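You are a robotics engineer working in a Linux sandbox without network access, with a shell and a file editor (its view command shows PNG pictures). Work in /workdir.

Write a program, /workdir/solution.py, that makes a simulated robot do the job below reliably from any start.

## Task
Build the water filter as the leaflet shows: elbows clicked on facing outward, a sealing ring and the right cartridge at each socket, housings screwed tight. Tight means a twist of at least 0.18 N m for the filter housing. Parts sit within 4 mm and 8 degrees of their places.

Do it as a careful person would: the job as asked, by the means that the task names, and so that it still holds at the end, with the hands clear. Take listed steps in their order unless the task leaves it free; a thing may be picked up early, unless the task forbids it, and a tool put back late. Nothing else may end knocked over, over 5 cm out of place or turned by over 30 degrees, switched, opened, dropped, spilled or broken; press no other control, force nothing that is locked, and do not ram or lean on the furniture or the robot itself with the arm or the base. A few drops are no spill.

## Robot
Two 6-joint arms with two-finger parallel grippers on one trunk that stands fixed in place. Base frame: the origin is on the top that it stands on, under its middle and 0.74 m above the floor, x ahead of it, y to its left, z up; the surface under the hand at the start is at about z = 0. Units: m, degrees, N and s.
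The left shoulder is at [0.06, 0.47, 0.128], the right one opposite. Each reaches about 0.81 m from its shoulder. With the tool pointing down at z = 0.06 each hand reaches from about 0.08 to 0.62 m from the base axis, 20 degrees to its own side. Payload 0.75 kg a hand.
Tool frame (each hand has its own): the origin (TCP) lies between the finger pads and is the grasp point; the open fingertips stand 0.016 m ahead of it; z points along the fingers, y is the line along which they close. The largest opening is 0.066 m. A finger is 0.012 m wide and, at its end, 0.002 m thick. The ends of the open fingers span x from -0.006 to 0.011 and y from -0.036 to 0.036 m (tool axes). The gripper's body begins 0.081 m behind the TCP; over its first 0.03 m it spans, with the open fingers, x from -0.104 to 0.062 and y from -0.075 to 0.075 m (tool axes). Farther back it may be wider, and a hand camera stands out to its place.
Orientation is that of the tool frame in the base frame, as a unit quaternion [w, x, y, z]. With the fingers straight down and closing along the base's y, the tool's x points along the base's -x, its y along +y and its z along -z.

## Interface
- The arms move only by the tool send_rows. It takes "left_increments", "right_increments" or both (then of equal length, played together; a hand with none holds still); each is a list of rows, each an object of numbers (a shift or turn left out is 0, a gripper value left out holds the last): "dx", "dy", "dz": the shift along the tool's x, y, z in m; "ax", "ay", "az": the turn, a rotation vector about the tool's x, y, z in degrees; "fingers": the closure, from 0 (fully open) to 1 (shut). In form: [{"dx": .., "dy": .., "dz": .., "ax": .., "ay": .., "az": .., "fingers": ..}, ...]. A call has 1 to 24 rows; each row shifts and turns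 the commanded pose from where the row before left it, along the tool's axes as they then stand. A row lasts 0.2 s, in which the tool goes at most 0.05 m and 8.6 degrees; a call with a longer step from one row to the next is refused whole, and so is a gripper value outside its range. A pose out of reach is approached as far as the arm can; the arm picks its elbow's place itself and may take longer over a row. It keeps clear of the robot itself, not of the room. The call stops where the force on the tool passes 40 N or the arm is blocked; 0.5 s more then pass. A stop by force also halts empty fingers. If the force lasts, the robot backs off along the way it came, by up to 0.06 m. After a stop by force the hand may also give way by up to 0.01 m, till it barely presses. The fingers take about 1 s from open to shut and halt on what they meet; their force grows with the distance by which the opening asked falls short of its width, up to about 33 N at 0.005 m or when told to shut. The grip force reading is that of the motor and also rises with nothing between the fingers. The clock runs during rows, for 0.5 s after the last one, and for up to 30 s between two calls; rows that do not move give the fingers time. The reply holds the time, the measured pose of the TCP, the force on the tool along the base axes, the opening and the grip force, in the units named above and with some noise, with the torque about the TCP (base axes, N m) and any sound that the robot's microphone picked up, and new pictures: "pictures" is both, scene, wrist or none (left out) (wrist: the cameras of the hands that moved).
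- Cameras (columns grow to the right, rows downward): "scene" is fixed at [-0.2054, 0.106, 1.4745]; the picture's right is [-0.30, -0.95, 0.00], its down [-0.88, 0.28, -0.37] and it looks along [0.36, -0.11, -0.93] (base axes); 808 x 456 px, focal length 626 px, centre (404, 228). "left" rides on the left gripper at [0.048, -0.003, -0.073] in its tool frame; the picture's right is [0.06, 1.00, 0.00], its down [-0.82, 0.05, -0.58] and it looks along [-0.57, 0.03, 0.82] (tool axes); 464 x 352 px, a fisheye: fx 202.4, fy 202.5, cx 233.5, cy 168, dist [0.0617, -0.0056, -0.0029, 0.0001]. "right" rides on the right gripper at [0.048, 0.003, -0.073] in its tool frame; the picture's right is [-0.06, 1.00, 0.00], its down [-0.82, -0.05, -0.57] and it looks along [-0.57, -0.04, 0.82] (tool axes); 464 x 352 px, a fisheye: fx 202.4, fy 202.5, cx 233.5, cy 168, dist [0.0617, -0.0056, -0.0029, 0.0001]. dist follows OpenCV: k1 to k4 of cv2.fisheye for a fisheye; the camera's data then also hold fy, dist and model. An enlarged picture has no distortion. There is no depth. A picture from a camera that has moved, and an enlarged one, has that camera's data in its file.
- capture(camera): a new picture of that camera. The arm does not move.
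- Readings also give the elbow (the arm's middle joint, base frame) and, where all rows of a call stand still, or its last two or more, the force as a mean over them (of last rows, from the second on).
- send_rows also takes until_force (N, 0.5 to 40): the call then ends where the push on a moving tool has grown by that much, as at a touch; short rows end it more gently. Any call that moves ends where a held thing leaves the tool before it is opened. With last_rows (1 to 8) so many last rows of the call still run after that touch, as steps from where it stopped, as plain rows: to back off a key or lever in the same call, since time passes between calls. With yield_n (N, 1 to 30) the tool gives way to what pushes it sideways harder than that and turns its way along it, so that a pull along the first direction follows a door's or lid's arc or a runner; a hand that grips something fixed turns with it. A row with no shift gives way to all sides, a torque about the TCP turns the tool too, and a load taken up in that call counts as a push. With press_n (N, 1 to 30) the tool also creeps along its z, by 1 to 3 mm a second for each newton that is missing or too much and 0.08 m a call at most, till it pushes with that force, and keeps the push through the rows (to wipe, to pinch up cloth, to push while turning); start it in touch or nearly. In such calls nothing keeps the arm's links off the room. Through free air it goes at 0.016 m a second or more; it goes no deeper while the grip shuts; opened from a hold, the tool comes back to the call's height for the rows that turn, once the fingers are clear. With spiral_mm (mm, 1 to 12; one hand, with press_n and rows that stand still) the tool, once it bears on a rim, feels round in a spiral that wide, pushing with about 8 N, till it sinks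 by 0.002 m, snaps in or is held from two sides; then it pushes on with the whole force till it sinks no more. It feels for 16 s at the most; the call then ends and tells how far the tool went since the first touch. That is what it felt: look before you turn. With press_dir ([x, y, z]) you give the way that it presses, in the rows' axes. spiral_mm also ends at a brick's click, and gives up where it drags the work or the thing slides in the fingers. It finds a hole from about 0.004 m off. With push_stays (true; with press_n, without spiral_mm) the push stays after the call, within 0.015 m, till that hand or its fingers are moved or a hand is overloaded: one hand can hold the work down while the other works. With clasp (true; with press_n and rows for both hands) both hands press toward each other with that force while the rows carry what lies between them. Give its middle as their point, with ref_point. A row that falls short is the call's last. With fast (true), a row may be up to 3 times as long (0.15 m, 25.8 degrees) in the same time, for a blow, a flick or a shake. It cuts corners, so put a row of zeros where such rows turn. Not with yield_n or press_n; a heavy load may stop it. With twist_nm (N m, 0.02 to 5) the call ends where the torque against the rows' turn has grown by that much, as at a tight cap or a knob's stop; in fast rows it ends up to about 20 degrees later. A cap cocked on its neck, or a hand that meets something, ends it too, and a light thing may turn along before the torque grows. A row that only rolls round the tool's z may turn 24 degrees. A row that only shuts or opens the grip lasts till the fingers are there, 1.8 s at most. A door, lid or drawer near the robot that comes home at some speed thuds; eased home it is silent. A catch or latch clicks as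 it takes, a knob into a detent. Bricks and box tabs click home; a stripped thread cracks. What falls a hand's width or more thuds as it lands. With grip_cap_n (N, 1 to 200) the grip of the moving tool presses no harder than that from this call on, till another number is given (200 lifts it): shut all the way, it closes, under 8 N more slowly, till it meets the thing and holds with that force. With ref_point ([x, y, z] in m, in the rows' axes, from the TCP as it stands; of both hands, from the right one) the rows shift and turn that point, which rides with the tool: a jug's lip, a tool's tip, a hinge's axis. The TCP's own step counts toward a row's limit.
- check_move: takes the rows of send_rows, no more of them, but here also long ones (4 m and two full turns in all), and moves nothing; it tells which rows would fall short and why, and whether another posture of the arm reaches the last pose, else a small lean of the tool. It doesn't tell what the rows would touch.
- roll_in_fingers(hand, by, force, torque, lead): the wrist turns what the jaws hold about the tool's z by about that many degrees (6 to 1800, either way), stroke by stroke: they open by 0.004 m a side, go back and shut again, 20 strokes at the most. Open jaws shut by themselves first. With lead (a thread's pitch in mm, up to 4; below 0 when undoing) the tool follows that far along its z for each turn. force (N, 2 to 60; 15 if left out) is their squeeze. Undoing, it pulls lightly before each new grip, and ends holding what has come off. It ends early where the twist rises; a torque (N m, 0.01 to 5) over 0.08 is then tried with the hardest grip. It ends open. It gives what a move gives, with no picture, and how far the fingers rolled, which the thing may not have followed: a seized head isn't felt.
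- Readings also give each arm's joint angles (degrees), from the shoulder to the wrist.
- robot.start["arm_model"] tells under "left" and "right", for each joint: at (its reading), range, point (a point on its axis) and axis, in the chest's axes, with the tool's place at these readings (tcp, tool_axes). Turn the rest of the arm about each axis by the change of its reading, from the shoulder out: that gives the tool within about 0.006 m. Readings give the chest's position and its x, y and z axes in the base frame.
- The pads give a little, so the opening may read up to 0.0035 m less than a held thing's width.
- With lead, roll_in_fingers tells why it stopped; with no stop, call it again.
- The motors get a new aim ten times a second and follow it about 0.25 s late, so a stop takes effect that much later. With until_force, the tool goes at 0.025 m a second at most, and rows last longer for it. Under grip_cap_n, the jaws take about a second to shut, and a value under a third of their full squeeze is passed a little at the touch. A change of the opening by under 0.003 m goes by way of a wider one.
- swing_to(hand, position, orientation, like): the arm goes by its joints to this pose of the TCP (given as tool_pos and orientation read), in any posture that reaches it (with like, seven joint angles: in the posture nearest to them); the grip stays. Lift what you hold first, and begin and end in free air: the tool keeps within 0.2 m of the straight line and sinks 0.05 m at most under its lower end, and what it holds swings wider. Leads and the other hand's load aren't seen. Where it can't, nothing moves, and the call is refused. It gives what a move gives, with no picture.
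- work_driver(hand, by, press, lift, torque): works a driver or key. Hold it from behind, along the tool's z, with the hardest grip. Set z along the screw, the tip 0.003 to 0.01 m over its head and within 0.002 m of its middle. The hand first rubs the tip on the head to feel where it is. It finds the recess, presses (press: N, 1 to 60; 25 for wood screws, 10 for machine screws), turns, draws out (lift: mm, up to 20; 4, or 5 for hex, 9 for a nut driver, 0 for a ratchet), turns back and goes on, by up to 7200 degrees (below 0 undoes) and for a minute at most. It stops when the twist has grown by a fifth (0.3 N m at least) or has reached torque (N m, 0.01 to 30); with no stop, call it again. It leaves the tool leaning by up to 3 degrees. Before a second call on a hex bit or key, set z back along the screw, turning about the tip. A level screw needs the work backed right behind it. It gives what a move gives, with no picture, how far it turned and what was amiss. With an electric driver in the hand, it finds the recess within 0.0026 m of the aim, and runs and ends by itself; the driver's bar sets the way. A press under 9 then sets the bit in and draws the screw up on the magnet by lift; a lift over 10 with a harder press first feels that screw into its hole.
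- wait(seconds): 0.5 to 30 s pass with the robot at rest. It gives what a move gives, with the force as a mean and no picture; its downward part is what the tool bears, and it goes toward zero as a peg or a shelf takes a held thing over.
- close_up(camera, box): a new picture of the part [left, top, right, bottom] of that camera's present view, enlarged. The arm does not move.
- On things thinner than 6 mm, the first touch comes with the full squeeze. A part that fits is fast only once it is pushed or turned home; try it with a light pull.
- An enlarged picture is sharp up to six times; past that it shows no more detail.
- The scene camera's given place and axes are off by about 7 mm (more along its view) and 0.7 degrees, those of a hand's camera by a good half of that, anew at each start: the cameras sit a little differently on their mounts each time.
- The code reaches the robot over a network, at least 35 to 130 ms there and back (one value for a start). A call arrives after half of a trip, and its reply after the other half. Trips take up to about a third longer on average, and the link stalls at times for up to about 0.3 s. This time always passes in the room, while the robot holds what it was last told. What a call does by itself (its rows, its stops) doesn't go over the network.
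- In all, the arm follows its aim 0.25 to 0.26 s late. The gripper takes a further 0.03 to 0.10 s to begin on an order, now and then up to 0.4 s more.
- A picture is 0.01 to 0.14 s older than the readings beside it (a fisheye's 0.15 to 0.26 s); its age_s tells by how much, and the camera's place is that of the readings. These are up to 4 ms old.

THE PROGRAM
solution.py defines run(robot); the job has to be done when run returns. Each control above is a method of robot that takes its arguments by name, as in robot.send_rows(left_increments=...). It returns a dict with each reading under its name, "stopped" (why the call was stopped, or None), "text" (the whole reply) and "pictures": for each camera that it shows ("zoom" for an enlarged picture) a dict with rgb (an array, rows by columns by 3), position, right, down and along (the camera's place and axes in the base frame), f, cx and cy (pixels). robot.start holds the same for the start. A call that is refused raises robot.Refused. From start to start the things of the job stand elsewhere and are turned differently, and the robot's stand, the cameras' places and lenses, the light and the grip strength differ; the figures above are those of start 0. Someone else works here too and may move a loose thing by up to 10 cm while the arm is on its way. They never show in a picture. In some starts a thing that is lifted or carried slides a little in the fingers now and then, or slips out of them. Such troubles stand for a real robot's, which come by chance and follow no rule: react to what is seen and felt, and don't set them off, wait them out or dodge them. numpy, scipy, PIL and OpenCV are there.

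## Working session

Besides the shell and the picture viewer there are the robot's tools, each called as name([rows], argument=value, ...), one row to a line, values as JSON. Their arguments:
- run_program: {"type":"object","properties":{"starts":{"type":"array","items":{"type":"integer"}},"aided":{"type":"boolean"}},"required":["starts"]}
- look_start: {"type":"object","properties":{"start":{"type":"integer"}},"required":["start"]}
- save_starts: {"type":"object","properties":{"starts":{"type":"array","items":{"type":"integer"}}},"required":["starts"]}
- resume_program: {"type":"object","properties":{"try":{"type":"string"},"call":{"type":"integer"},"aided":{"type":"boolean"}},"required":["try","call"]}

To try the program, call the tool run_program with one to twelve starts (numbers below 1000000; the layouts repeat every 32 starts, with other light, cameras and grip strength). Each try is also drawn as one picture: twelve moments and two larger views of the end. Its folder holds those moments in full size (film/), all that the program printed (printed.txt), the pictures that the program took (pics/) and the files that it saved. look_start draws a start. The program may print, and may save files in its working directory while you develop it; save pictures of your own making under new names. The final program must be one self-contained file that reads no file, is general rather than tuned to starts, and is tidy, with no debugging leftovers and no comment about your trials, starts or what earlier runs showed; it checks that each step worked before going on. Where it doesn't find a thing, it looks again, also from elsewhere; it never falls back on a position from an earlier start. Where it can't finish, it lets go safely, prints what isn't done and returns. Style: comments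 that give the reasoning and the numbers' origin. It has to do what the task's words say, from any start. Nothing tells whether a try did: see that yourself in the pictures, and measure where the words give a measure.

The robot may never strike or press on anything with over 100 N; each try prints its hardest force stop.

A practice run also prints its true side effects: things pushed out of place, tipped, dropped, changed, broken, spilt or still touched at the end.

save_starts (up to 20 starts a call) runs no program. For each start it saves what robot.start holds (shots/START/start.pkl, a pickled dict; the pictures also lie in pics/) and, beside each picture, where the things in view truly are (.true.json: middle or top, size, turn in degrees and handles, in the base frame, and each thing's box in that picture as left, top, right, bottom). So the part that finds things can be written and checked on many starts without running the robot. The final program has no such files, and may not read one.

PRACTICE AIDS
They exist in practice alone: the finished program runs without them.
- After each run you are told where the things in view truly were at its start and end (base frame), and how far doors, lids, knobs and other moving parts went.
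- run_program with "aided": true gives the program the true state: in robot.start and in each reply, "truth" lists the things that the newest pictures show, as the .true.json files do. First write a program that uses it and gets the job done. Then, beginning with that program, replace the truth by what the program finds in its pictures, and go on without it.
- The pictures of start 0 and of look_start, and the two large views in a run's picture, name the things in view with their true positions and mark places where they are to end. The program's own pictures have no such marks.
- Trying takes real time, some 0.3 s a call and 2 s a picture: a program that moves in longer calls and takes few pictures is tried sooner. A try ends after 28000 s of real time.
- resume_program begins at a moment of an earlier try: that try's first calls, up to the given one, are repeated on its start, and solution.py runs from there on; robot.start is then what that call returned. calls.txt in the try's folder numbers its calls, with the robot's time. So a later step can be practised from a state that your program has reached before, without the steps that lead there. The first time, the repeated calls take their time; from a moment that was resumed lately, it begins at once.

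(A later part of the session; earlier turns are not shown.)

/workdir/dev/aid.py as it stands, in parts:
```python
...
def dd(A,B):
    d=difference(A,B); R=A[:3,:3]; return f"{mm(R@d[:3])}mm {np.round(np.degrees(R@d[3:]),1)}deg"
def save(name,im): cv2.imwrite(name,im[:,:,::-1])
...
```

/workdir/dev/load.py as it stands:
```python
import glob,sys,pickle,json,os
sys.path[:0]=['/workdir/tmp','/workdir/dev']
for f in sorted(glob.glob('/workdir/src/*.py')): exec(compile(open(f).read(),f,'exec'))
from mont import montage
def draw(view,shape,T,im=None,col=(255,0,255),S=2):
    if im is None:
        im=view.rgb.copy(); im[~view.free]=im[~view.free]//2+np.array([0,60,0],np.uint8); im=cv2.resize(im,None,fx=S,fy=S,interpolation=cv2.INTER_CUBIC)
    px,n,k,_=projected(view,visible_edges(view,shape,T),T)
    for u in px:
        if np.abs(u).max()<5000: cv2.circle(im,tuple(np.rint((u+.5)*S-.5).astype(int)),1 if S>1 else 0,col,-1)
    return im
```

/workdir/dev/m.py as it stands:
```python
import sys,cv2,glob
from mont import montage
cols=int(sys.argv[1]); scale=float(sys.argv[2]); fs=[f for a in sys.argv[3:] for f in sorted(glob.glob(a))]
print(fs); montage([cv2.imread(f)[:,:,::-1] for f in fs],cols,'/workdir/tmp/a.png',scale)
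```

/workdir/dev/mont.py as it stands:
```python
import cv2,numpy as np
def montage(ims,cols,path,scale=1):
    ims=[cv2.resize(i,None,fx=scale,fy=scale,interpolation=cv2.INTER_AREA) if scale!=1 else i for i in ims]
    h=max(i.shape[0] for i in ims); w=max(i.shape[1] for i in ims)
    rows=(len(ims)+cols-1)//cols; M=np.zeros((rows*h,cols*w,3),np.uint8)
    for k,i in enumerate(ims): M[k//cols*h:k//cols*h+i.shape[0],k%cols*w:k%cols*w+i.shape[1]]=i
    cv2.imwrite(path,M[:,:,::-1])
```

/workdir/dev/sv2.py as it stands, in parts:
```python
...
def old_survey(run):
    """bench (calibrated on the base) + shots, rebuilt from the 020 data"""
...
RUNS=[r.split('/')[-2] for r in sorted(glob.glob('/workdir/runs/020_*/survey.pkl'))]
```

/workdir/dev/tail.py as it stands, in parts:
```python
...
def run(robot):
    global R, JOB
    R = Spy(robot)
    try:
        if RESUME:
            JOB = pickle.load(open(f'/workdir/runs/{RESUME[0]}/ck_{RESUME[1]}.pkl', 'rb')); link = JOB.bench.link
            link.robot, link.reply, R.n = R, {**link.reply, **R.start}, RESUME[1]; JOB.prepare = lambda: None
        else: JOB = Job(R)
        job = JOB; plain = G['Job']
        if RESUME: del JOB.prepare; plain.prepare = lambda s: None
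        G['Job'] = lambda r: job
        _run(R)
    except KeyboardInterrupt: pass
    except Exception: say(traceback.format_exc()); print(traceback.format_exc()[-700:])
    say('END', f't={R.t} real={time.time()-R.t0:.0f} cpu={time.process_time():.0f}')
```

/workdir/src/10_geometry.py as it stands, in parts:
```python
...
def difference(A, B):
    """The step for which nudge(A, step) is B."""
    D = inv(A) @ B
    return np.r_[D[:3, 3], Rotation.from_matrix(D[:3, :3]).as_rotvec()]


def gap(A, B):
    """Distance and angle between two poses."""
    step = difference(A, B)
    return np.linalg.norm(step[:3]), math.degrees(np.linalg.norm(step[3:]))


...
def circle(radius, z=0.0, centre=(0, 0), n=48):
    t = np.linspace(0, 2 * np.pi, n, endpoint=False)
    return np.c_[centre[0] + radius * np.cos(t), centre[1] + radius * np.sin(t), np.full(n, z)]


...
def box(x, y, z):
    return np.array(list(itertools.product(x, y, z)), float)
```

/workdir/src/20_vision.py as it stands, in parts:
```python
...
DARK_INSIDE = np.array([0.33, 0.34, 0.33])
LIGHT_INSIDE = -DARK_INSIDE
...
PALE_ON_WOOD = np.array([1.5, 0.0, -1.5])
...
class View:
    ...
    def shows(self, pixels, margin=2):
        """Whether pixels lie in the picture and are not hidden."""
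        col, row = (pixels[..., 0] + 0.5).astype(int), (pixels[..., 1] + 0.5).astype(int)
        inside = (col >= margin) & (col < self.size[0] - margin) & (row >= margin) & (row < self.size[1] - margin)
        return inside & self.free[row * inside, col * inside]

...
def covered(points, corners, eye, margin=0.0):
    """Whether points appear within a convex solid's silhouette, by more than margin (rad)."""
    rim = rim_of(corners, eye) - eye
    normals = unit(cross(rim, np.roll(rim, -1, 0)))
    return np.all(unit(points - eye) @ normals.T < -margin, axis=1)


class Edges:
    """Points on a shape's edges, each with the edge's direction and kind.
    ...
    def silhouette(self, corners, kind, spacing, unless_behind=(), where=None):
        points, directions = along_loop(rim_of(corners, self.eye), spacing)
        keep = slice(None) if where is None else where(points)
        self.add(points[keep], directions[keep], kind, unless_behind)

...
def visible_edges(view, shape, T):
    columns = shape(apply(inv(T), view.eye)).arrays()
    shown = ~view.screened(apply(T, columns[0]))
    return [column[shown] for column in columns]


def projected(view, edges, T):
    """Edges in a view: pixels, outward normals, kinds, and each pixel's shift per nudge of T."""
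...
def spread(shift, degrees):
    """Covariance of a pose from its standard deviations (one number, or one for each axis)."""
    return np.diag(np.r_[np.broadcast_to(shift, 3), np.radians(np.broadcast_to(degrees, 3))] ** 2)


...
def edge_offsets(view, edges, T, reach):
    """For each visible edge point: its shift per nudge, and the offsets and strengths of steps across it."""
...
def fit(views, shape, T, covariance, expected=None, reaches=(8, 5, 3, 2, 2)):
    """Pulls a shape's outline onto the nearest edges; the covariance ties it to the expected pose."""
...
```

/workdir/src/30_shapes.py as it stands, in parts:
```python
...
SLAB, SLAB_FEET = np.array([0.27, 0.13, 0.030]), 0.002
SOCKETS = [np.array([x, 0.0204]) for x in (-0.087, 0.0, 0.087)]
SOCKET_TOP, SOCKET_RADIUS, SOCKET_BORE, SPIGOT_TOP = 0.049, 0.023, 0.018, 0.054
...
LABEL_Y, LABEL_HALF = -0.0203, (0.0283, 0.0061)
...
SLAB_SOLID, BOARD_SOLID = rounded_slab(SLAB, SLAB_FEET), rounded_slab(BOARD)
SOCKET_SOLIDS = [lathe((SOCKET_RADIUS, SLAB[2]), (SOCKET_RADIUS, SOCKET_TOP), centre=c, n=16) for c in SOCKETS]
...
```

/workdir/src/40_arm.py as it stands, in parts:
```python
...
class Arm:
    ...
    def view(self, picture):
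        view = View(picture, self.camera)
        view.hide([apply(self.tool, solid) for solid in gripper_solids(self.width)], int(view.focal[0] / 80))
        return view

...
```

```bash
cd /workdir; grep -h ">>" runs/021_start21/spy.txt | cut -c4-200; echo; grep -h ">>" runs/021_start15/spy.txt | cut -c4-200 | head -40
```

```text
75 SURVEY 23s missing [] leaflet True [True, True] base [292.1   8. ] 6.0
75 STEP blue elbow t=123.3 real=132 cpu=30
83 best_fit 0.73 colour 0.86 3
83 inspect blue elbow [-3.2  2.  -0.8]mm [0.5 8.8 2.5]deg tilt 0 mid [ 322.2 -316.6   28.7]
83 PLAN blue elbow [ 322.2 -316.6   28.7] tilt 0 cost 2.1 right lean 20 grip 20  0s
87 around fil 0.93/0.9 fil 0.95/0.2 fil 0.89/0.4
89 see True sup 0.98 n159 [0.4 0.1 2.4]mm [ 0.3  0.3 -1.1]deg
93 see True sup 0.97 n156 [0.4 0.1 0.6]mm [ 0.1 -0.5 -0.1]deg
98 held True sup 1.00 n114 tool-in-part [ 0.4  0.  -0.1] [-0.1  0.1 -0.5] w 0.0175 
100 base sup 0.94 n176 [0.2 0.9 1.3]mm [ 0.1 -0.1  0. ]deg local [0.2 0.6 1.3]mm [ 0.1 -0.1  0. ]deg
101 held True sup 0.91 n104 tool-in-part [ 0.2  0.1 -0.2] [ 1.1  0.8 -0.1] w 0.0175 
103 base sup 0.90 n164 [0.1 1.1 1.4]mm [ 0.1 -0.2  0.1]deg local [0.2 0.7 1.4]mm [ 0.1 -0.2  0.1]deg
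104 held True sup 0.93 n104 tool-in-part [-0.2  0.   0.4] [ 0.  -0.2  0. ] w 0.0175 
105 lower 22 [-0.2  0.2 21.3]mm [-0.4  0.2 -0.1]deg F [-0.8  0.2  1.7]
106 base sup 0.90 n160 [0.  0.7 1.1]mm [ 0.1 -0.1  0.1]deg local [0.1 0.5 1.1]mm [ 0.1 -0.1  0. ]deg
107 held True sup 0.91 n102 tool-in-part [ 0.   0.  -0.1] [-0.   0.1 -0. ] w 0.0175 foot [ 0.   0.2 20.9]mm [-0.4  0.1 -0.1]deg
111 lower 10 [ 1.3  1.5 10. ]mm [ 0.3 -0.2  0.3]deg F [1.3 0.3 1.8]
112 held True sup 0.93 n104 tool-in-part [ 0.1 -0.  -0.2] [-0.4  0.4 -0.1] w 0.0175 foot [1.6 1.5 9.8]mm [ 0.1 -0.7  0.1]deg
117 base sup 0.92 n280 [0.2 0.4 1.3]mm [ 0.  -0.2  0.1]deg local [0.2 0.2 1.3]mm [ 0.  -0.2  0.1]deg
118 see True sup 0.92 n152 [ 2.1  0.8 -0.8]mm [ 0.4 -1.   0. ]deg
118 MISFIT blue elbow 2.4 1.1
118 STEP green elbow t=213.8 real=198 cpu=37
126 best_fit 0.68 colour 0.9 3
126 TROUBLE the green elbow is not where it was
164 SURVEY 24s missing [] leaflet True [True, True] base [292.3   7.7] 6.1
164 STEP green elbow t=300.6 real=287 cpu=65
171 best_fit 0.72 colour 0.84 3
171 inspect green elbow [4.3 3.5 1.3]mm [  2.  -10.6  -0. ]deg tilt 1 mid [ 279.3 -401.4   30.6]
171 PLAN green elbow [ 279.3 -401.4   30.6] tilt 1 cost 3.3 right lean 1 grip 0  0s
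174 around fil 0.89/0.8 fil 0.00/0.0 fil 0.88/0.7
176 see True sup 1.00 n149 [ 0.4 -2.5  2.6]mm [-0.5 -1.3  0.3]deg
178 see True sup 0.99 n148 [ 0.4 -0.2  0.8]mm [-0.   0.1 -0.2]deg
182 held True sup 1.00 n91 tool-in-part [-0.3  0.  -0.2] [ 0.5 -0.9  0.2] w 0.0323 
185 base sup 0.73 n113 None 
186 held True sup 0.98 n99 tool-in-part [ 1.3 -0.7 -4.3] [-1.6 -0.3  0. ] w 0.0318 
188 base sup 0.81 n96 [-0.5  1.8  0.8]mm [ 0.1 -0.1 -0.1]deg local [-0.2 -0.2  0.8]mm [ 0.1 -0.1  0.1]deg
189 held True sup 1.00 n101 tool-in-part [-0.1 -0.1  0.1] [-0.2  0.  -0.1] w 0.0318 
190 lower 22 [-0.6  1.1 22.5]mm [ 0.1 -0.3  0.4]deg F [6.6 8.4 0.1]
191 base sup 0.81 n97 [ 0.1 -0.   0.2]mm [ 0. -0.  0.]deg local [-0.2 -0.1  0.2]mm [ 0. -0. -0.]deg
192 held True sup 1.00 n102 tool-in-part [ 0.1 -0.  -0.1] [-0.  -0.1 -0.1] w 0.0318 foot [-0.4  1.2 22.8]mm [-0.  -0.4  0.4]deg
201 lower 10 [ 0.8  0.5 14.7]mm [ 0.5 -0.3  0.1]deg F [-0.3  1.2 12.7]
202 held True sup 1.00 n103 tool-in-part [-0. -0.  0.] [0.1 0.  0.1] w 0.0318 foot [ 0.7  0.5 14.7]mm [ 0.5 -0.3  0.1]deg
203 lower 22 [ 1.  -1.3 16.6]mm [-0.4  0.1 -0.2]deg F [-4.5 -6.2 -0.7]
204 base sup 0.80 n93 [-0.2  0.4  0.2]mm [ 0.1 -0.   0. ]deg local [-0.3  0.1  0.2]mm [ 0.1 -0.  -0. ]deg
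205 held True sup 1.00 n102 tool-in-part [-0.  0.  0.] [-0. -0. -0.] w 0.0318 foot [ 1.2 -1.3 16.9]mm [-0.4  0.  -0.2]deg
214 lower 10 [ 0.6  0.5 14.6]mm [ 0.4 -0.2 -0. ]deg F [ 1.4  1.2 14.2]
215 held True sup 1.00 n102 tool-in-part [0.4 0.  0.2] [ 0.2 -1.7  0.1] w 0.0318 foot [ 0.6 -0.2 14.8]mm [-1.3 -0.2  0.1]deg
216 lower 22 [ 0.3  1.  15.5]mm [-0.1  0.2 -0. ]deg F [ 3.5  4.1 -0.8]
217 base sup 0.81 n90 [-0.1  0.2  0.1]mm [ 0. -0.  0.]deg local [-0.2  0.1  0.1]mm [ 0.  -0.  -0.1]deg
218 held True sup 1.00 n101 tool-in-part [ 0.1 -0.  -0. ] [-0.  -0.1 -0.1] w 0.0318 foot [ 0.5  1.  15.7]mm [-0.2  0.1 -0.1]deg
227 lower 10 [ 1.   0.9 15.7]mm [ 0.2 -0.3 -0.2]deg F [-2.9 -4.8  9.2]
228 held True sup 1.00 n102 tool-in-part [ 0.  0. -0.] [ 0.  -0.1  0. ] w 0.0318 foot [ 1.   0.9 15.7]mm [ 0.2 -0.3 -0.1]deg
229 lower 22 [ 0.3 -0.8 17.8]mm [-0.1  0.2  0.2]deg F [ 1.5  2.6 -1.8]
230 base sup 0.81 n93 [0.1 0.6 0. ]mm [ 0. -0. -0.]deg local [-0.1  0.3  0. ]mm [ 0.  -0.  -0.1]deg
231 held True sup 1.00 n102 tool-in-part [ 0.   0.1 -0.2] [0. 0. 0.] w 0.0318 foot [ 0.4 -0.8 17.7]mm [-0.1  0.2  0.3]deg
239 lower 10 [ 1.   0.7 16.6]mm [ 0.1 -0.2 -0.1]deg F [-3.8 -4.9 -1.7]
240 held True sup 1.00 n101 tool-in-part [ 0. -0. -0.] [-0.  -0.1 -0. ] w 0.0318 foot [ 1.   0.7 16.6]mm [ 0.  -0.3 -0.1]deg
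241 lower 22 [-0.9  0.7 15.7]mm [-0.3  0.3 -0.2]deg F [-3.6 -5.3  4.3]
242 base sup 0.80 n91 None 
243 held True sup 1.00 n102 tool-in-part [ 0. -0. -0.] [-0. -0.  0.] w 0.0318 foot [-0.9  0.7 15.7]mm [-0.3  0.3 -0.2]deg
249 lower 10 [ 0.8  0.2 15.5]mm [ 0.1 -0.1  0.2]deg F [-3.3 -2.2  7.9]
250 held True sup 1.00 n102 tool-in-part [-0.   0.   0.1] [0. 0. 0.] w 0.0318 foot [ 0.8  0.1 15.6]mm [ 0.1 -0.1  0.2]deg
250 TROUBLE the green elbow does not go onto its place
254 held True sup 1.00 n102 tool-in-part [ 0. -0. -0.] [-0.1  0.1 -0. ] w 0.0318 foot [-120.8 -128.8   13. ]mm [ 0.5 -0.3 -6.2]deg
256 held True sup 1.00 n100 tool-in-part [-0.   0.   0.1] [ 0. -0.  0.] w 0.0318 foot [-120.  -131.7  -14.2]mm [ 0.2 -0.3 -6.3]deg
262 see True sup 1.00 n149 [0.  0.  0.5]mm [-0.4  0.   0.5]deg
298 SURVEY 19s missing [] leaflet True [True, True] base [293.6   8.3] 6.0
298 STEP green elbow t=500.5 real=459 cpu=93
305 best_fit 0.92 colour 0.93 3
305 inspect green elbow [0.2 2.8 0.2]mm [ 4.7 -0.5  2.6]deg tilt 1 mid [ 290.4 -156.7   17. ]
305 PLAN green elbow [ 290.4 -156.7   17. ] tilt 1 cost 1.6 right lean 10 grip 10  0s
308 around fil 0.00/0.0 fil 0.00/0.0
310 see True sup 1.00 n156 [ 0.4 -0.   1.2]mm [-1.3  0.5 -0.6]deg
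312 see True sup 1.00 n159 [-0.1 -0.   0.1]mm [-0.1 -0.3 -0. ]deg
316 held True sup 1.00 n97 tool-in-part [-0.5  0.1  0.1] [ 1.  -0.3 -0.4] w 0.0323 foot [-120.  -135.1   10.8]mm [-2.   1.  -5.7]deg
318 base sup 0.73 n153 None 
319 held True sup 1.00 n98 tool-in-part [-0.   0.   0.1] [ 0.2 -0.   0.1] w 0.0323 foot [ 0.5 -1.2 85.4]mm [-0.4  0.3 -0.5]deg
321 base sup 0.53 n102 None 
322 held True sup 0.96 n93 tool-in-part [-0. -0.  0.] [-0.1 -0.1 -0. ] w 0.0323 foot [ 1.9 -2.6 57.3]mm [ 0.3 -0.1 -0.1]deg
324 base sup 0.82 n125 [-1.1 -2.2  1.2]mm [0.  0.1 0.6]deg local [-0.2  0.1  1.2]mm [0.  0.1 0.1]deg
325 held True sup 0.98 n96 tool-in-part [ 0.   0.  -0.1] [-0.  -0.1 -0.1] w 0.0323 foot [ 0.7 -0.6 27.7]mm [ 0.1 -0.1  0. ]deg
326 lower 22 [ 2.5  0.5 25.6]mm [ 0.2 -0.2 -0. ]deg F [3.3 4.2 0.2]
327 base sup 0.80 n113 None 
328 held True sup 0.99 n96 tool-in-part [-0. -0. -0.] [0. 0. 0.] w 0.0323 foot [ 2.5  0.5 25.6]mm [ 0.2 -0.2  0. ]deg
333 lower 10 [-0.2  1.1 16.4]mm [ 0.3 -0.2 -0. ]deg F [ 1.8  1.9 -0.6]
334 held True sup 1.00 n98 tool-in-part [ 0. -0. -0.] [-0.  -0.1  0. ] w 0.0323 foot [-0.2  1.1 16.4]mm [ 0.3 -0.2  0. ]deg
335 lower 22 [-0.8 -0.1 21.4]mm [-0.1  0.   0.1]deg F [-0.9 -0.2 -1.3]
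336 base sup 0.74 n89 None 
337 held True sup 1.00 n97 tool-in-part [-0. -0.  0.] [-0.  0.  0.] w 0.0323 foot [-0.8 -0.1 21.5]mm [-0.1 -0.   0.1]deg
345 lower 10 [-0.4  0.3 12.7]mm [ 0.1 -0.  -0.1]deg F [-4.6 -4.7  5.4]
346 held True sup 1.00 n97 tool-in-part [ 0.  -0.  -0.1] [ 0.  -0.1  0. ] w 0.0323 foot [-0.4  0.2 12.6]mm [-0.1 -0.  -0.1]deg
347 lower 22 [ 1.4  0.9 20.1]mm [ 0.3 -0.3 -0.1]deg F [ 3.2  2.  -0.6]
348 base sup 0.77 n94 None 
349 held True sup 1.00 n97 tool-in-part [-0.1 -0.   0.1] [-0.1  0.1 -0. ] w 0.0323 foot [ 1.4  0.9 20.1]mm [ 0.4 -0.3 -0.1]deg
358 lower 10 [ 0.9  0.4 14.4]mm [ 0.2 -0.4  0.2]deg F [-1.5 -2.7  6.2]
359 held True sup 1.00 n97 tool-in-part [-0. -0. -0.] [-0. -0.  0.] w 0.0324 foot [ 1.   0.4 14.4]mm [ 0.2 -0.4  0.2]deg
360 lower 22 [-2.  -2.2 15.4]mm [-0.8  0.5 -0.3]deg F [ 1.1  2.3 -1. ]
361 base sup 0.75 n82 None 
362 held True sup 1.00 n97 tool-in-part [ 0.1 -0.  -0. ] [-0.  -0.2  0. ] w 0.0324 foot [-2.  -2.2 15.3]mm [-1.   0.5 -0.2]deg
370 lower 10 [ 1.4 -0.1 12.5]mm [ 0.2 -0.6 -0. ]deg F [1.3 3.9 1.3]
371 held True sup 1.00 n96 tool-in-part [-0. -0.  0.] [-0.   0.1  0. ] w 0.0324 foot [ 1.4 -0.1 12.5]mm [ 0.3 -0.6 -0. ]deg
372 lower 22 [ 0.3  0.4 20.4]mm [ 0.2  0.  -0.2]deg F [-4.  -4.8 -1.1]
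373 base sup 0.77 n95 None 
374 held True sup 1.00 n97 tool-in-part [-0. -0.  0.] [-0.1  0.1 -0. ] w 0.0324 foot [ 0.3  0.4 20.4]mm [ 0.3  0.  -0.2]deg
380 lower 10 [-1.2 -0.9  8.3]mm [-0.3  0.2  0.1]deg F [-4.1 -4.1 -0.4]
381 held True sup 1.00 n97 tool-in-part [ 0.  0. -0.] [ 0.  -0.2  0. ] w 0.0324 foot [-1.1 -1.   8.3]mm [-0.5  0.2  0.1]deg
386 base sup 0.87 n155 [-0.4  0.7  0.7]mm [ 0.   0.  -0.2]deg local [-0.3  0.3  0.7]mm [0.  0.  0.1]deg
387 see True sup 0.98 n156 [ 0.1 -1.3  0.8]mm [-0.3 -0.4  0.8]deg
387 MISFIT green elbow 1.5 1.0
387 STEP sealing ring t=624.5 real=580 cpu=107
387 PLAN sealing ring [253.5 351.3  22.9] tilt 1 cost 2.9 left lean 1 grip 0  0s
391 around sed 0.98/1.0 car 0.94/0.7 mem 0.97/0.7
393 see True sup 0.99 n164 [ 0.9 -0.4  3.2]mm [-0.2  0.   0.9]deg
396 see True sup 1.00 n164 [ 0.3 -0.   0.1]mm [0.1 0.1 1.2]deg
403 held True sup 0.97 n141 tool-in-part [ 0.8 -0.2  0.2] [ 0.   0.1 -0.9] w 0.0554 
403 TROUBLE the sealing ring sits badly in the hand
403 TROUBLE the sealing ring sits badly in the hand
403 TROUBLE the sealing ring sits badly in the hand
403 TROUBLE the sealing ring sits badly in the hand
403 TROUBLE the sealing ring sits badly in the hand
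403 TROUBLE the sealing ring could not be fitted
403 TROUBLE the sealing ring sits badly in the hand
404 END t=649.8 real=599 cpu=109

36 TROUBLE the right arm cannot reach there
73 SURVEY 25s missing [] leaflet True [True, True] base [334.1 -69. ] 20.1
73 STEP blue elbow t=112.8 real=126 cpu=32
80 best_fit 0.95 colour 0.81 3
80 inspect blue elbow [2.8 1.9 2.3]mm [ 3.3 -5.5  1.3]deg tilt 0 mid [ 290.8 -257.    31.7]
80 PLAN blue elbow [ 290.8 -257.    31.7] tilt 0 cost 1.8 right lean 20 grip 20  0s
83 around fil 0.91/0.6 fil 0.85/0.5
85 see True sup 0.97 n156 [ 0.3 -0.2  1.4]mm [1.5 0.9 0.1]deg
87 see True sup 0.97 n157 [-0.2  0.4  0.8]mm [-0.1  0.1 -0.1]deg
91 held True sup 0.99 n103 tool-in-part [-0.   0.2  0.3] [ 0.3 -0.4  0.3] w 0.0325 
93 base sup 0.88 n106 [ 0.4 -0.2 -0.4]mm [-0.  -0.  -0.1]deg local [ 1.  -0.1 -0.4]mm [-0. -0. -0.]deg
94 held True sup 0.93 n99 tool-in-part [ 1.  -0.1 -1. ] [-0.2 -1.7 -0.2] w 0.0325 
96 base sup 0.91 n110 [-0.6 -1.4 -0.9]mm [-0.2  0.  -0.1]deg local [-0.5 -1.  -0.9]mm [-0.2  0.  -0.3]deg
97 held True sup 0.99 n105 tool-in-part [-0.9  0.1  1. ] [0.3 1.6 0.2] w 0.0325 
98 lower 22 [ 0.1 -0.7 20.3]mm [-0.1 -0.1  0.1]deg F [ 2.3  3.7 -0.2]
99 base sup 0.81 n82 [-0.7 -0.4 -0.6]mm [-0.1  0.  -0.2]deg local [-0.5 -0.5 -0.6]mm [-0.1  0.  -0.1]deg
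100 held True sup 0.99 n103 tool-in-part [ 0. -0. -0.] [ 0.1 -0.2  0.2] w 0.0325 foot [ 0.1 -0.7 20. ]mm [ 0.  -0.   0.3]deg
104 lower 10 [ 0.3 -0.2 10.5]mm [0.2 0.  0.2]deg F [0.4 0.7 1.6]
105 held True sup 0.99 n103 tool-in-part [-0.1 -0.1  0.1] [-0.6  0.1 -0.4] w 0.0325 foot [ 0.2 -0.2 10.6]mm [-0.   0.3 -0.3]deg
110 base sup 0.91 n146 [0.1 0.2 0.1]mm [-0.  -0.   0.3]deg local [0.2 0.3 0.1]mm [-0.  -0.   0.2]deg
111 see True sup 0.99 n158 [-0.5  0.  -0.4]mm [ 1.6  0.7 -0.6]deg
111 MISFIT blue elbow 0.6 1.9
111 STEP green elbow t=186.8 real=178 cpu=37
118 best_fit 0.91 colour 0.97 3
118 inspect green elbow [2.3 2.  2. ]mm [ 5.  -4.2 -1.5]deg tilt 1 mid [ 229.4 -330.6   30.7]
118 PLAN green elbow [ 229.4 -330.6   30.7] tilt 1 cost 1.5 right lean 1 grip 0  0s
122 around fil 0.88/1.0 fil 0.93/0.1 fil 0.76/0.5
124 see True sup 0.94 n141 [1.4 0.9 2.2]mm [-0.9 -2.2  2.5]deg
128 see True sup 0.94 n142 [ 0.4  0.1 -0.1]mm [-0.4 -0.8 -0. ]deg
132 held True sup 0.97 n111 tool-in-part [0.  0.1 0.3] [ 0.1  2.6 -1.1] w 0.018 
135 base sup 0.85 n152 [-2.6 -1.3  0.4]mm [-0.1  0.2  0. ]deg local [-1.3 -0.4  0.4]mm [-0.1  0.2  0.1]deg
136 held True sup 0.91 n86 tool-in-part [ 0.2  0.2 -0.4] [ 0.2  0.1 -0.1] w 0.018 
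138 base sup 0.84 n147 [-0.6  0.   0.6]mm [-0.   0.1 -0.1]deg local [-0.3  0.2  0.6]mm [-0.   0.1  0. ]deg
139 held True sup 0.90 n103 tool-in-part [ 0.2 -0.1 -0.5] [0.5 1.7 0.7] w 0.018 
140 lower 22 [ 1.1 -0.3 21.8]mm [ 0.1 -0.1  0.2]deg F [ 5.2  6.5 -0.3]
141 base sup 0.87 n151 [-0.2  0.1  0.3]mm [ 0.  0. -0.]deg local [-0.1  0.2  0.3]mm [0. 0. 0.]deg
142 held True sup 0.95 n90 tool-in-part [-0.   0.2 -0.1] [-0.1 -2.1 -0.6] w 0.018 foot [ 2.   0.1 21.3]mm [ 0.4 -2.1 -0.5]deg
148 lower 10 [-0.2 -0.1  9.2]mm [-0.2  0.2 -0.1]deg F [-1.7 -1.5  1.8]
149 held True sup 0.91 n104 tool-in-part [ 0.  -0.2  0.2] [0.4 1.5 0.8] w 0.018 foot [-1.  -0.6  9.3]mm [-0.8  1.7  0.7]deg
154 base sup 0.91 n277 [-0.3 -0.4  0.2]mm [-0.  -0.   0.2]deg local [-0.2 -0.3  0.2]mm [-0.  -0.   0.1]deg
```

```bash
cd /workdir/dev; r=../runs/021_start21; python3 m.py 3 1.15 $r/o0185_base.jpg $r/o0191_base.jpg $r/o0321_base.jpg $r/o0192_held.jpg $r/o0126_inspect0.jpg $r/o0126_inspect1.jpg >/dev/null
```

```text
(no output)
```

View /workdir/tmp/a.png

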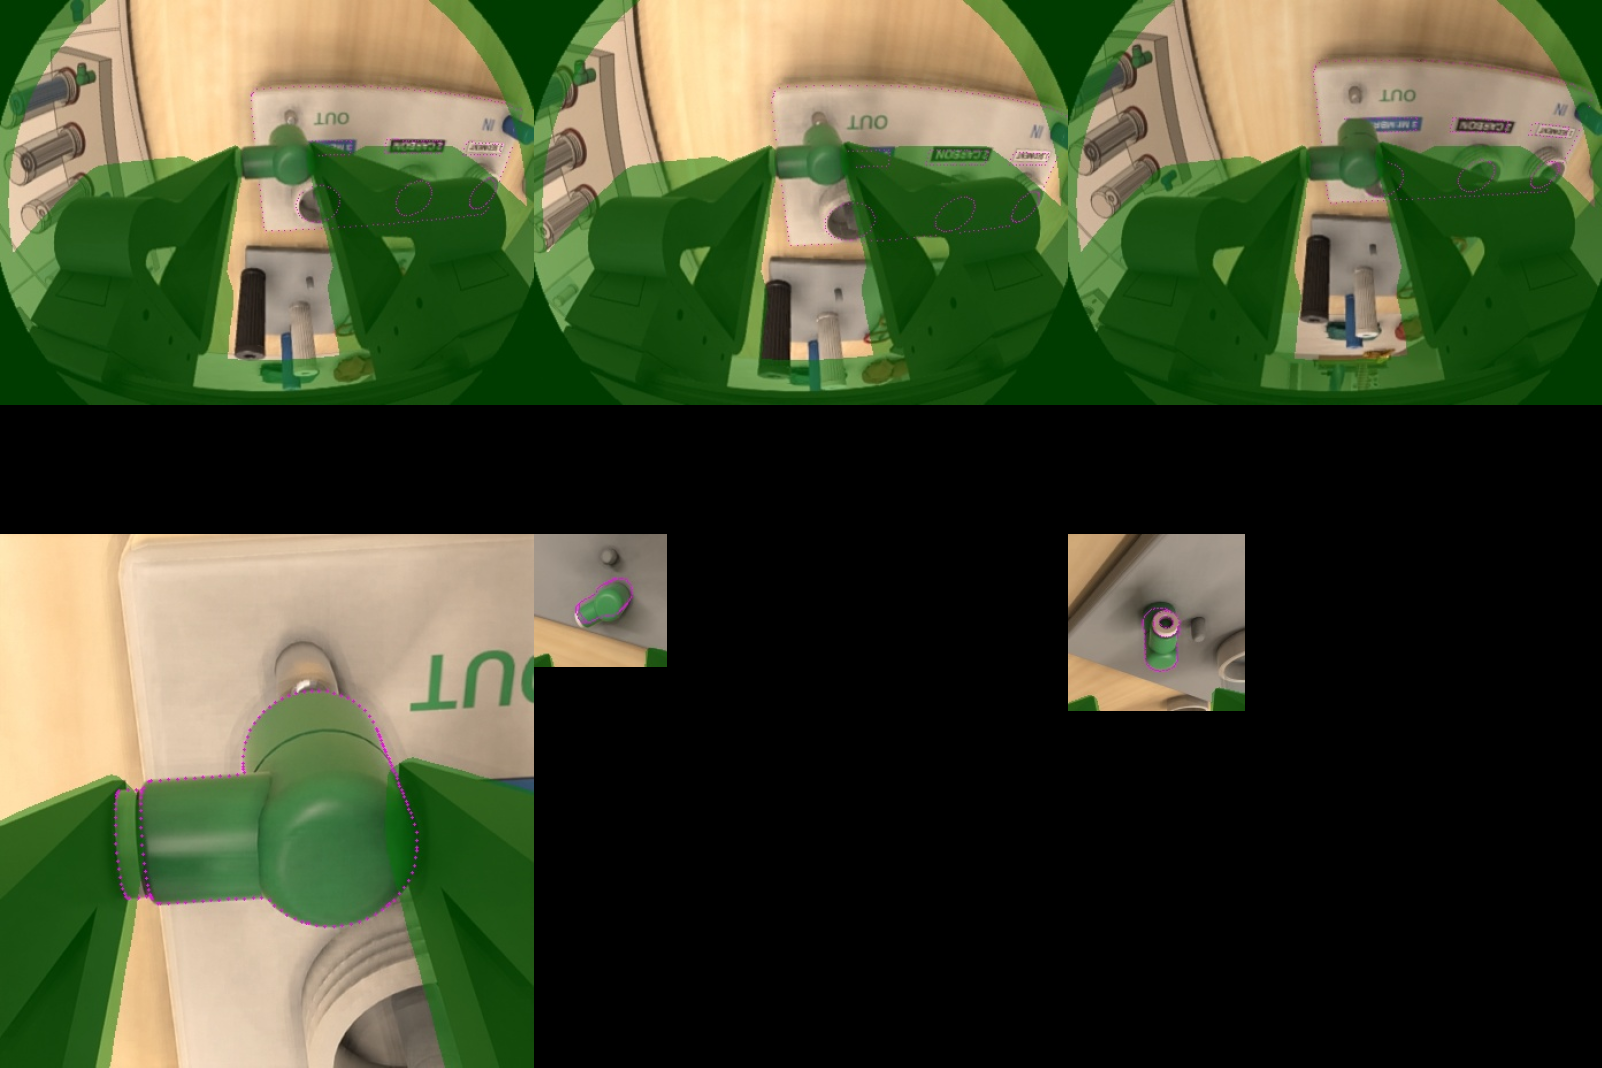

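```bash
cd /workdir/dev; cat > kk.py <<'E'
from load import *
import types,load
np.set_printoptions(suppress=True,linewidth=200)
m=types.ModuleType('sol'); m.__dict__.update(load.__dict__); sys.modules['sol']=m
def mm(v): return np.round(np.asarray(v)*1000,1)
def dd(A,B):
    d=difference(A,B); R=A[:3,:3]; return f"{mm(R@d[:3])}mm {np.round(np.degrees(R@d[3:]),1)}deg"
def K(f):
    o=pickle.load(open(f if f[0]=='/' else '/workdir/runs/'+f,'rb'))
    def fix(v):
        if isinstance(v,list): return [fix(x) for x in v]
        if isinstance(v,View): v.log=v.log.astype(np.float32)
        return v
    return fix(o)
def marks(view,shape,T,S=2,reach=2):
    im=np.clip(np.exp(view.log)-12,0,255).astype(np.uint8); im[~view.free]=im[~view.free]//2+np.array([0,60,0],np.uint8); im=cv2.resize(im,None,fx=S,fy=S,interpolation=cv2.INTER_CUBIC)
    e=visible_edges(view,shape,T); px,n,k,_=projected(view,e,T); seen=view.shows(px+np.array([-2,0,2])[:,None,None]*n).all(0)
    sl,off,found=edge_offsets(view,e,T,reach); ok=found&(np.abs(off)<np.maximum(1.2,.0004*np.linalg.norm(sl[:,:3],axis=1)))
    for u,g,f in zip(px[seen],ok,found): cv2.circle(im,tuple(np.rint((u+.5)*S-.5).astype(int).tolist()),1,(0,255,255) if g else (255,0,0) if f else (255,0,255),-1)
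    return im
def show(ims,cols=3,scale=1): montage(ims,cols,'/workdir/tmp/a.png',scale)
E
python3 - <<'E'
from kk import *
ims=[]
for n in (185,321,336):
    v,B=K(f'021_start21/k{n:04d}_base.pkl'); f=fit([v],base_outline,B,spread(.004,1)); print(f.support,dd(B,f.pose)); ims.append(marks(v,base_outline,f.pose,3)[100:700,600:1392])
show(ims,2,1)
E
```

```text
0.6242038216560509 [-1.8  0.  -2.1]mm [0.2 0.9 0.8]deg
0.8157894736842105 [ 0.1 -2.5  2.1]mm [-0.3 -0.3  0.2]deg
0.7583333333333333 [0.7 0.2 1.9]mm [-0.1 -0.3 -0.3]deg
```

View /workdir/tmp/a.png

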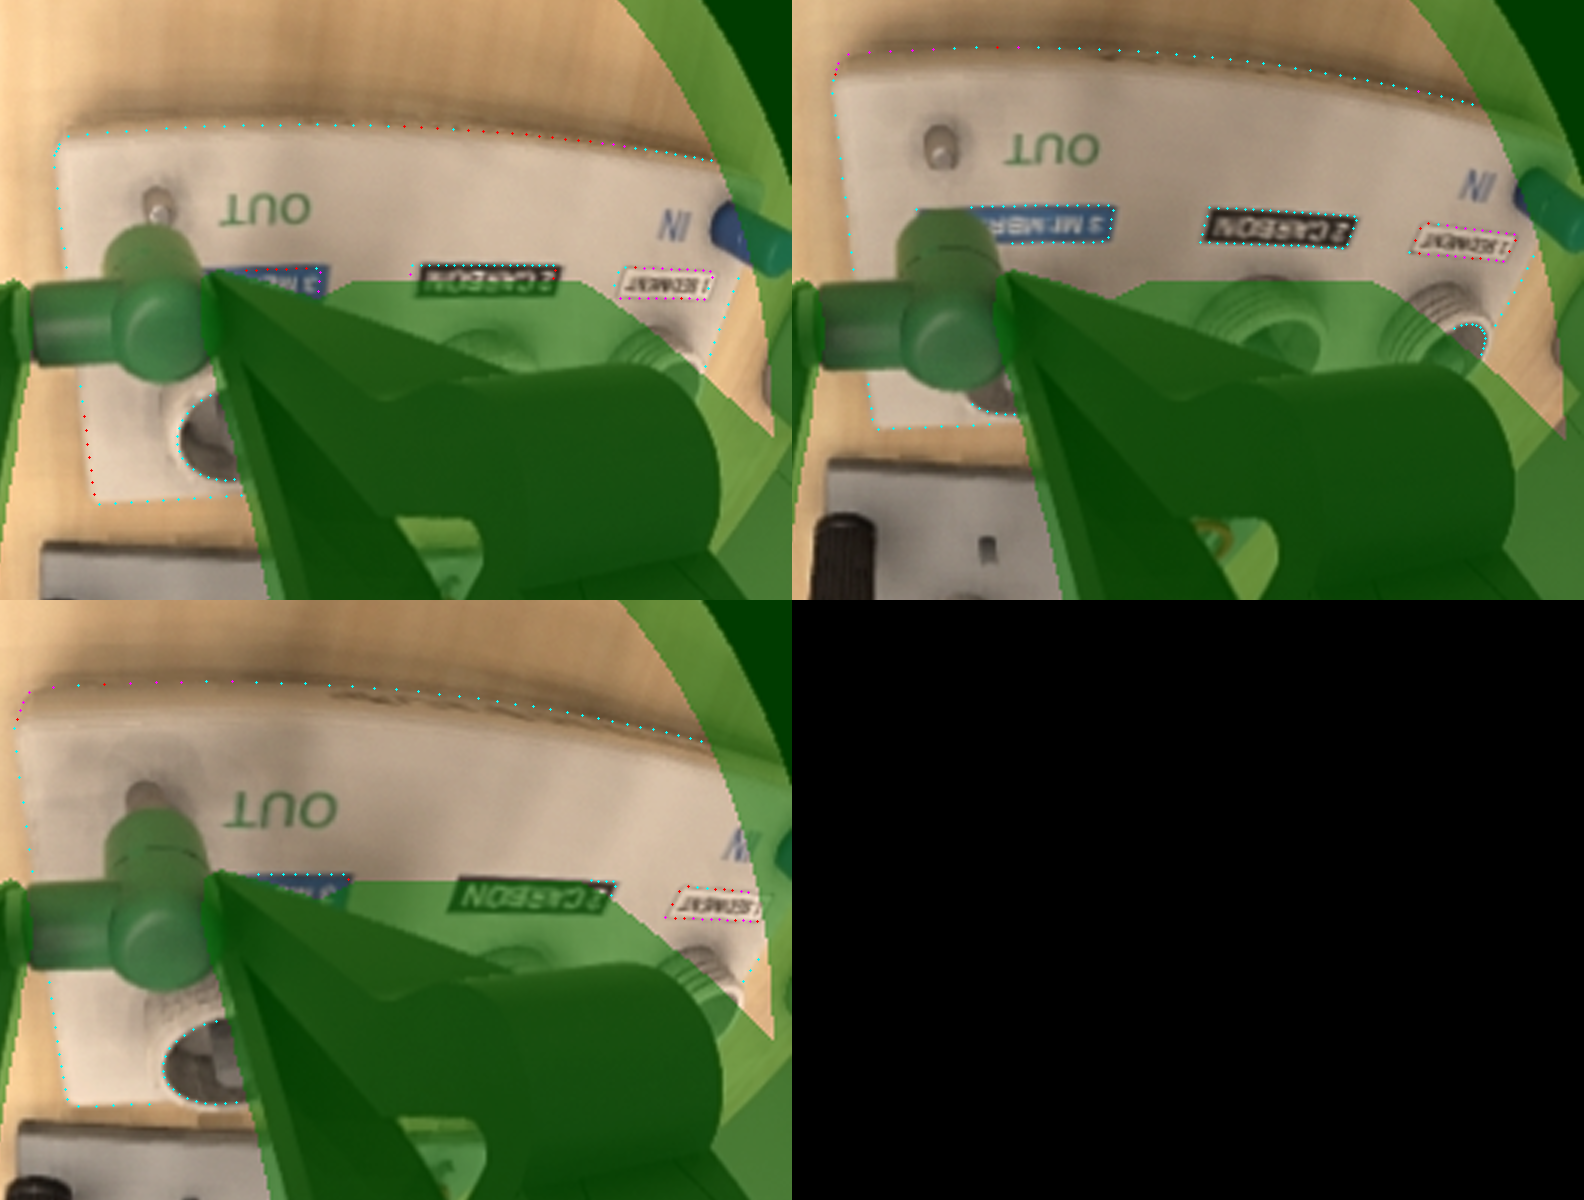

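```bash
cd /workdir/dev; cat > be.py <<'E'
from sv2 import *
TOP=SLAB_SOLID[SLAB_SOLID[:,2]>.027]
def cls(name):
    def f(eye):
        e=Edges(eye); lab=lambda x,g=0:box((x-LABEL_HALF[0]-g,x+LABEL_HALF[0]+g),(LABEL_Y-LABEL_HALF[1]-g,LABEL_Y+LABEL_HALF[1]+g),(SLAB[2],))
        far=lambda p:~covered(p,SLAB_SOLID,eye,.003)
        if name=='bottom': e.silhouette(SLAB_SOLID,PALE_ON_WOOD,.006,SOCKET_SOLIDS,where=lambda p:p[:,2]<.01)
        if name=='bottomL': e.silhouette(SLAB_SOLID,LIGHT_INSIDE,.006,SOCKET_SOLIDS,where=lambda p:p[:,2]<.01)
        if name=='neartop': e.silhouette(TOP,PALE_ON_WOOD,.006,SOCKET_SOLIDS,where=lambda p:~far(p))
        if name=='neartopL': e.silhouette(TOP,LIGHT_INSIDE,.006,SOCKET_SOLIDS,where=lambda p:~far(p))
        if name=='neartopM': e.silhouette(TOP,PALE_ON_WOOD*.6+LIGHT_INSIDE,.006,SOCKET_SOLIDS,where=lambda p:~far(p))
        if name=='far': e.silhouette(TOP,PALE_ON_WOOD,.006,SOCKET_SOLIDS,where=far)
        if name=='sed': e.silhouette(lab(-.087),DARK_INSIDE,.003,SOCKET_SOLIDS)
        if name=='sedL': e.silhouette(lab(-.087,-.001),LIGHT_INSIDE,.003,SOCKET_SOLIDS)
        if name=='carb': e.silhouette(lab(0),DARK_INSIDE,.003,SOCKET_SOLIDS)
        if name=='mem': e.silhouette(lab(.087),DARK_INSIDE,.003,SOCKET_SOLIDS)
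        if name=='bore':
            for c in SOCKETS: e.silhouette(circle(SOCKET_BORE,SOCKET_TOP,c),DARK_INSIDE,.003)
        return e
    return f
N=['bottom','bottomL','neartop','neartopL','neartopM','far','sed','sedL','carb','mem','bore']
def core(eye):
    e=Edges(eye)
    for n in ('far','carb','mem','bore'): e.parts+=cls(n)(eye).parts
    return e
print(' '*8,*[f'{n:>10}' for n in N])
for run in RUNS:
    link,arms,C,shots,T=old_survey(run); C.state[[29,50]]+=.002; acc={n:[] for n in N}
    for a,pic in sorted(shots,key=lambda s:gap(s[0].camera,C.base.pose)[0])[:5]:
        v=a.view(pic); f=fit([v],core,C.base.pose,spread(.004,1))
        if f.support<.85 or f.count<80: continue
        for n in N:
            e=visible_edges(v,cls(n),f.pose)
            if len(e[0]): sl,off,found=edge_offsets(v,e,f.pose,2); acc[n]+=list(np.where(found,off,9))
    print(f'{run[9:]:>8}',*[f"{np.mean(np.abs(acc[n])<1.2):.2f}{np.median([x for x in acc[n] if x<9] or [0]):+.1f}".rjust(10) if acc[n] else ' '*10 for n in N])
E
python3 be.py 2>&1 | tail -14
```

```text
             bottom    bottomL    neartop   neartopL   neartopM        far        sed       sedL       carb        mem       bore
       0   0.56-0.4   0.50-0.6   1.00+0.2   1.00+0.1   1.00+0.1   0.98+0.0   0.20-1.6   0.02+0.2   1.00+0.0   1.00+0.2   1.00-0.0
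       1   0.99-0.3   0.78-0.7   0.97+0.4   0.79+0.1   0.83+0.2   1.00-0.0   0.02-2.0   0.05+0.1   1.00+0.1   1.00+0.1   1.00+0.1
      10   0.91-0.6   0.49-1.2   1.00+0.1   1.00-0.0   1.00+0.1   0.99+0.1   0.00-2.2   0.12+1.2   1.00-0.0   1.00+0.1   1.00-0.2
      11   0.31+0.3   0.37+0.3   1.00+0.3   1.00+0.1   1.00+0.2   1.00+0.0   0.02-1.9   0.05+1.2   1.00+0.0   1.00+0.2   1.00-0.2
      16   0.38-0.0   0.55-0.1   1.00+0.1   1.00+0.5   1.00+0.3   1.00+0.0   0.21-1.7   0.00+1.3   1.00+0.1   1.00+0.0   1.00-0.1
      19   0.38-0.2   0.16-0.7   1.00+0.4   0.87+0.0   0.90+0.1   1.00+0.1   0.04-1.9   0.00+0.0   1.00+0.0   1.00+0.2   1.00-0.3
       2   0.94+0.3   0.94-0.1   1.00+0.1   1.00-0.1   1.00-0.0   0.91+0.1   0.02-1.9   0.05+0.0   1.00+0.0   1.00+0.1   0.95-0.2
       4   0.06-1.6   0.03-1.9   0.99+0.4   0.99+0.2   0.99+0.3   0.99+0.1   0.00-1.9   0.02+0.4   1.00-0.0   1.00+0.2   0.98-0.2
       5   0.00+0.0   0.07-0.5   1.00+0.1   1.00+0.1   1.00+0.1   1.00-0.1   0.24-1.6   0.07+0.3   1.00+0.1   1.00+0.2   0.99-0.0
       7   0.71-0.2   0.65-0.3   1.00-0.0   0.98+0.0   0.98+0.0   1.00-0.0   0.02-1.8   0.11+0.4   1.00+0.1   1.00+0.1   1.00-0.2
       9   1.00+0.0   0.94-0.2   1.00+0.8   1.00+0.5   1.00+0.6   0.99+0.1   0.00-2.0   0.00+1.6   1.00-0.0   1.00+0.2   1.00-0.2
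```

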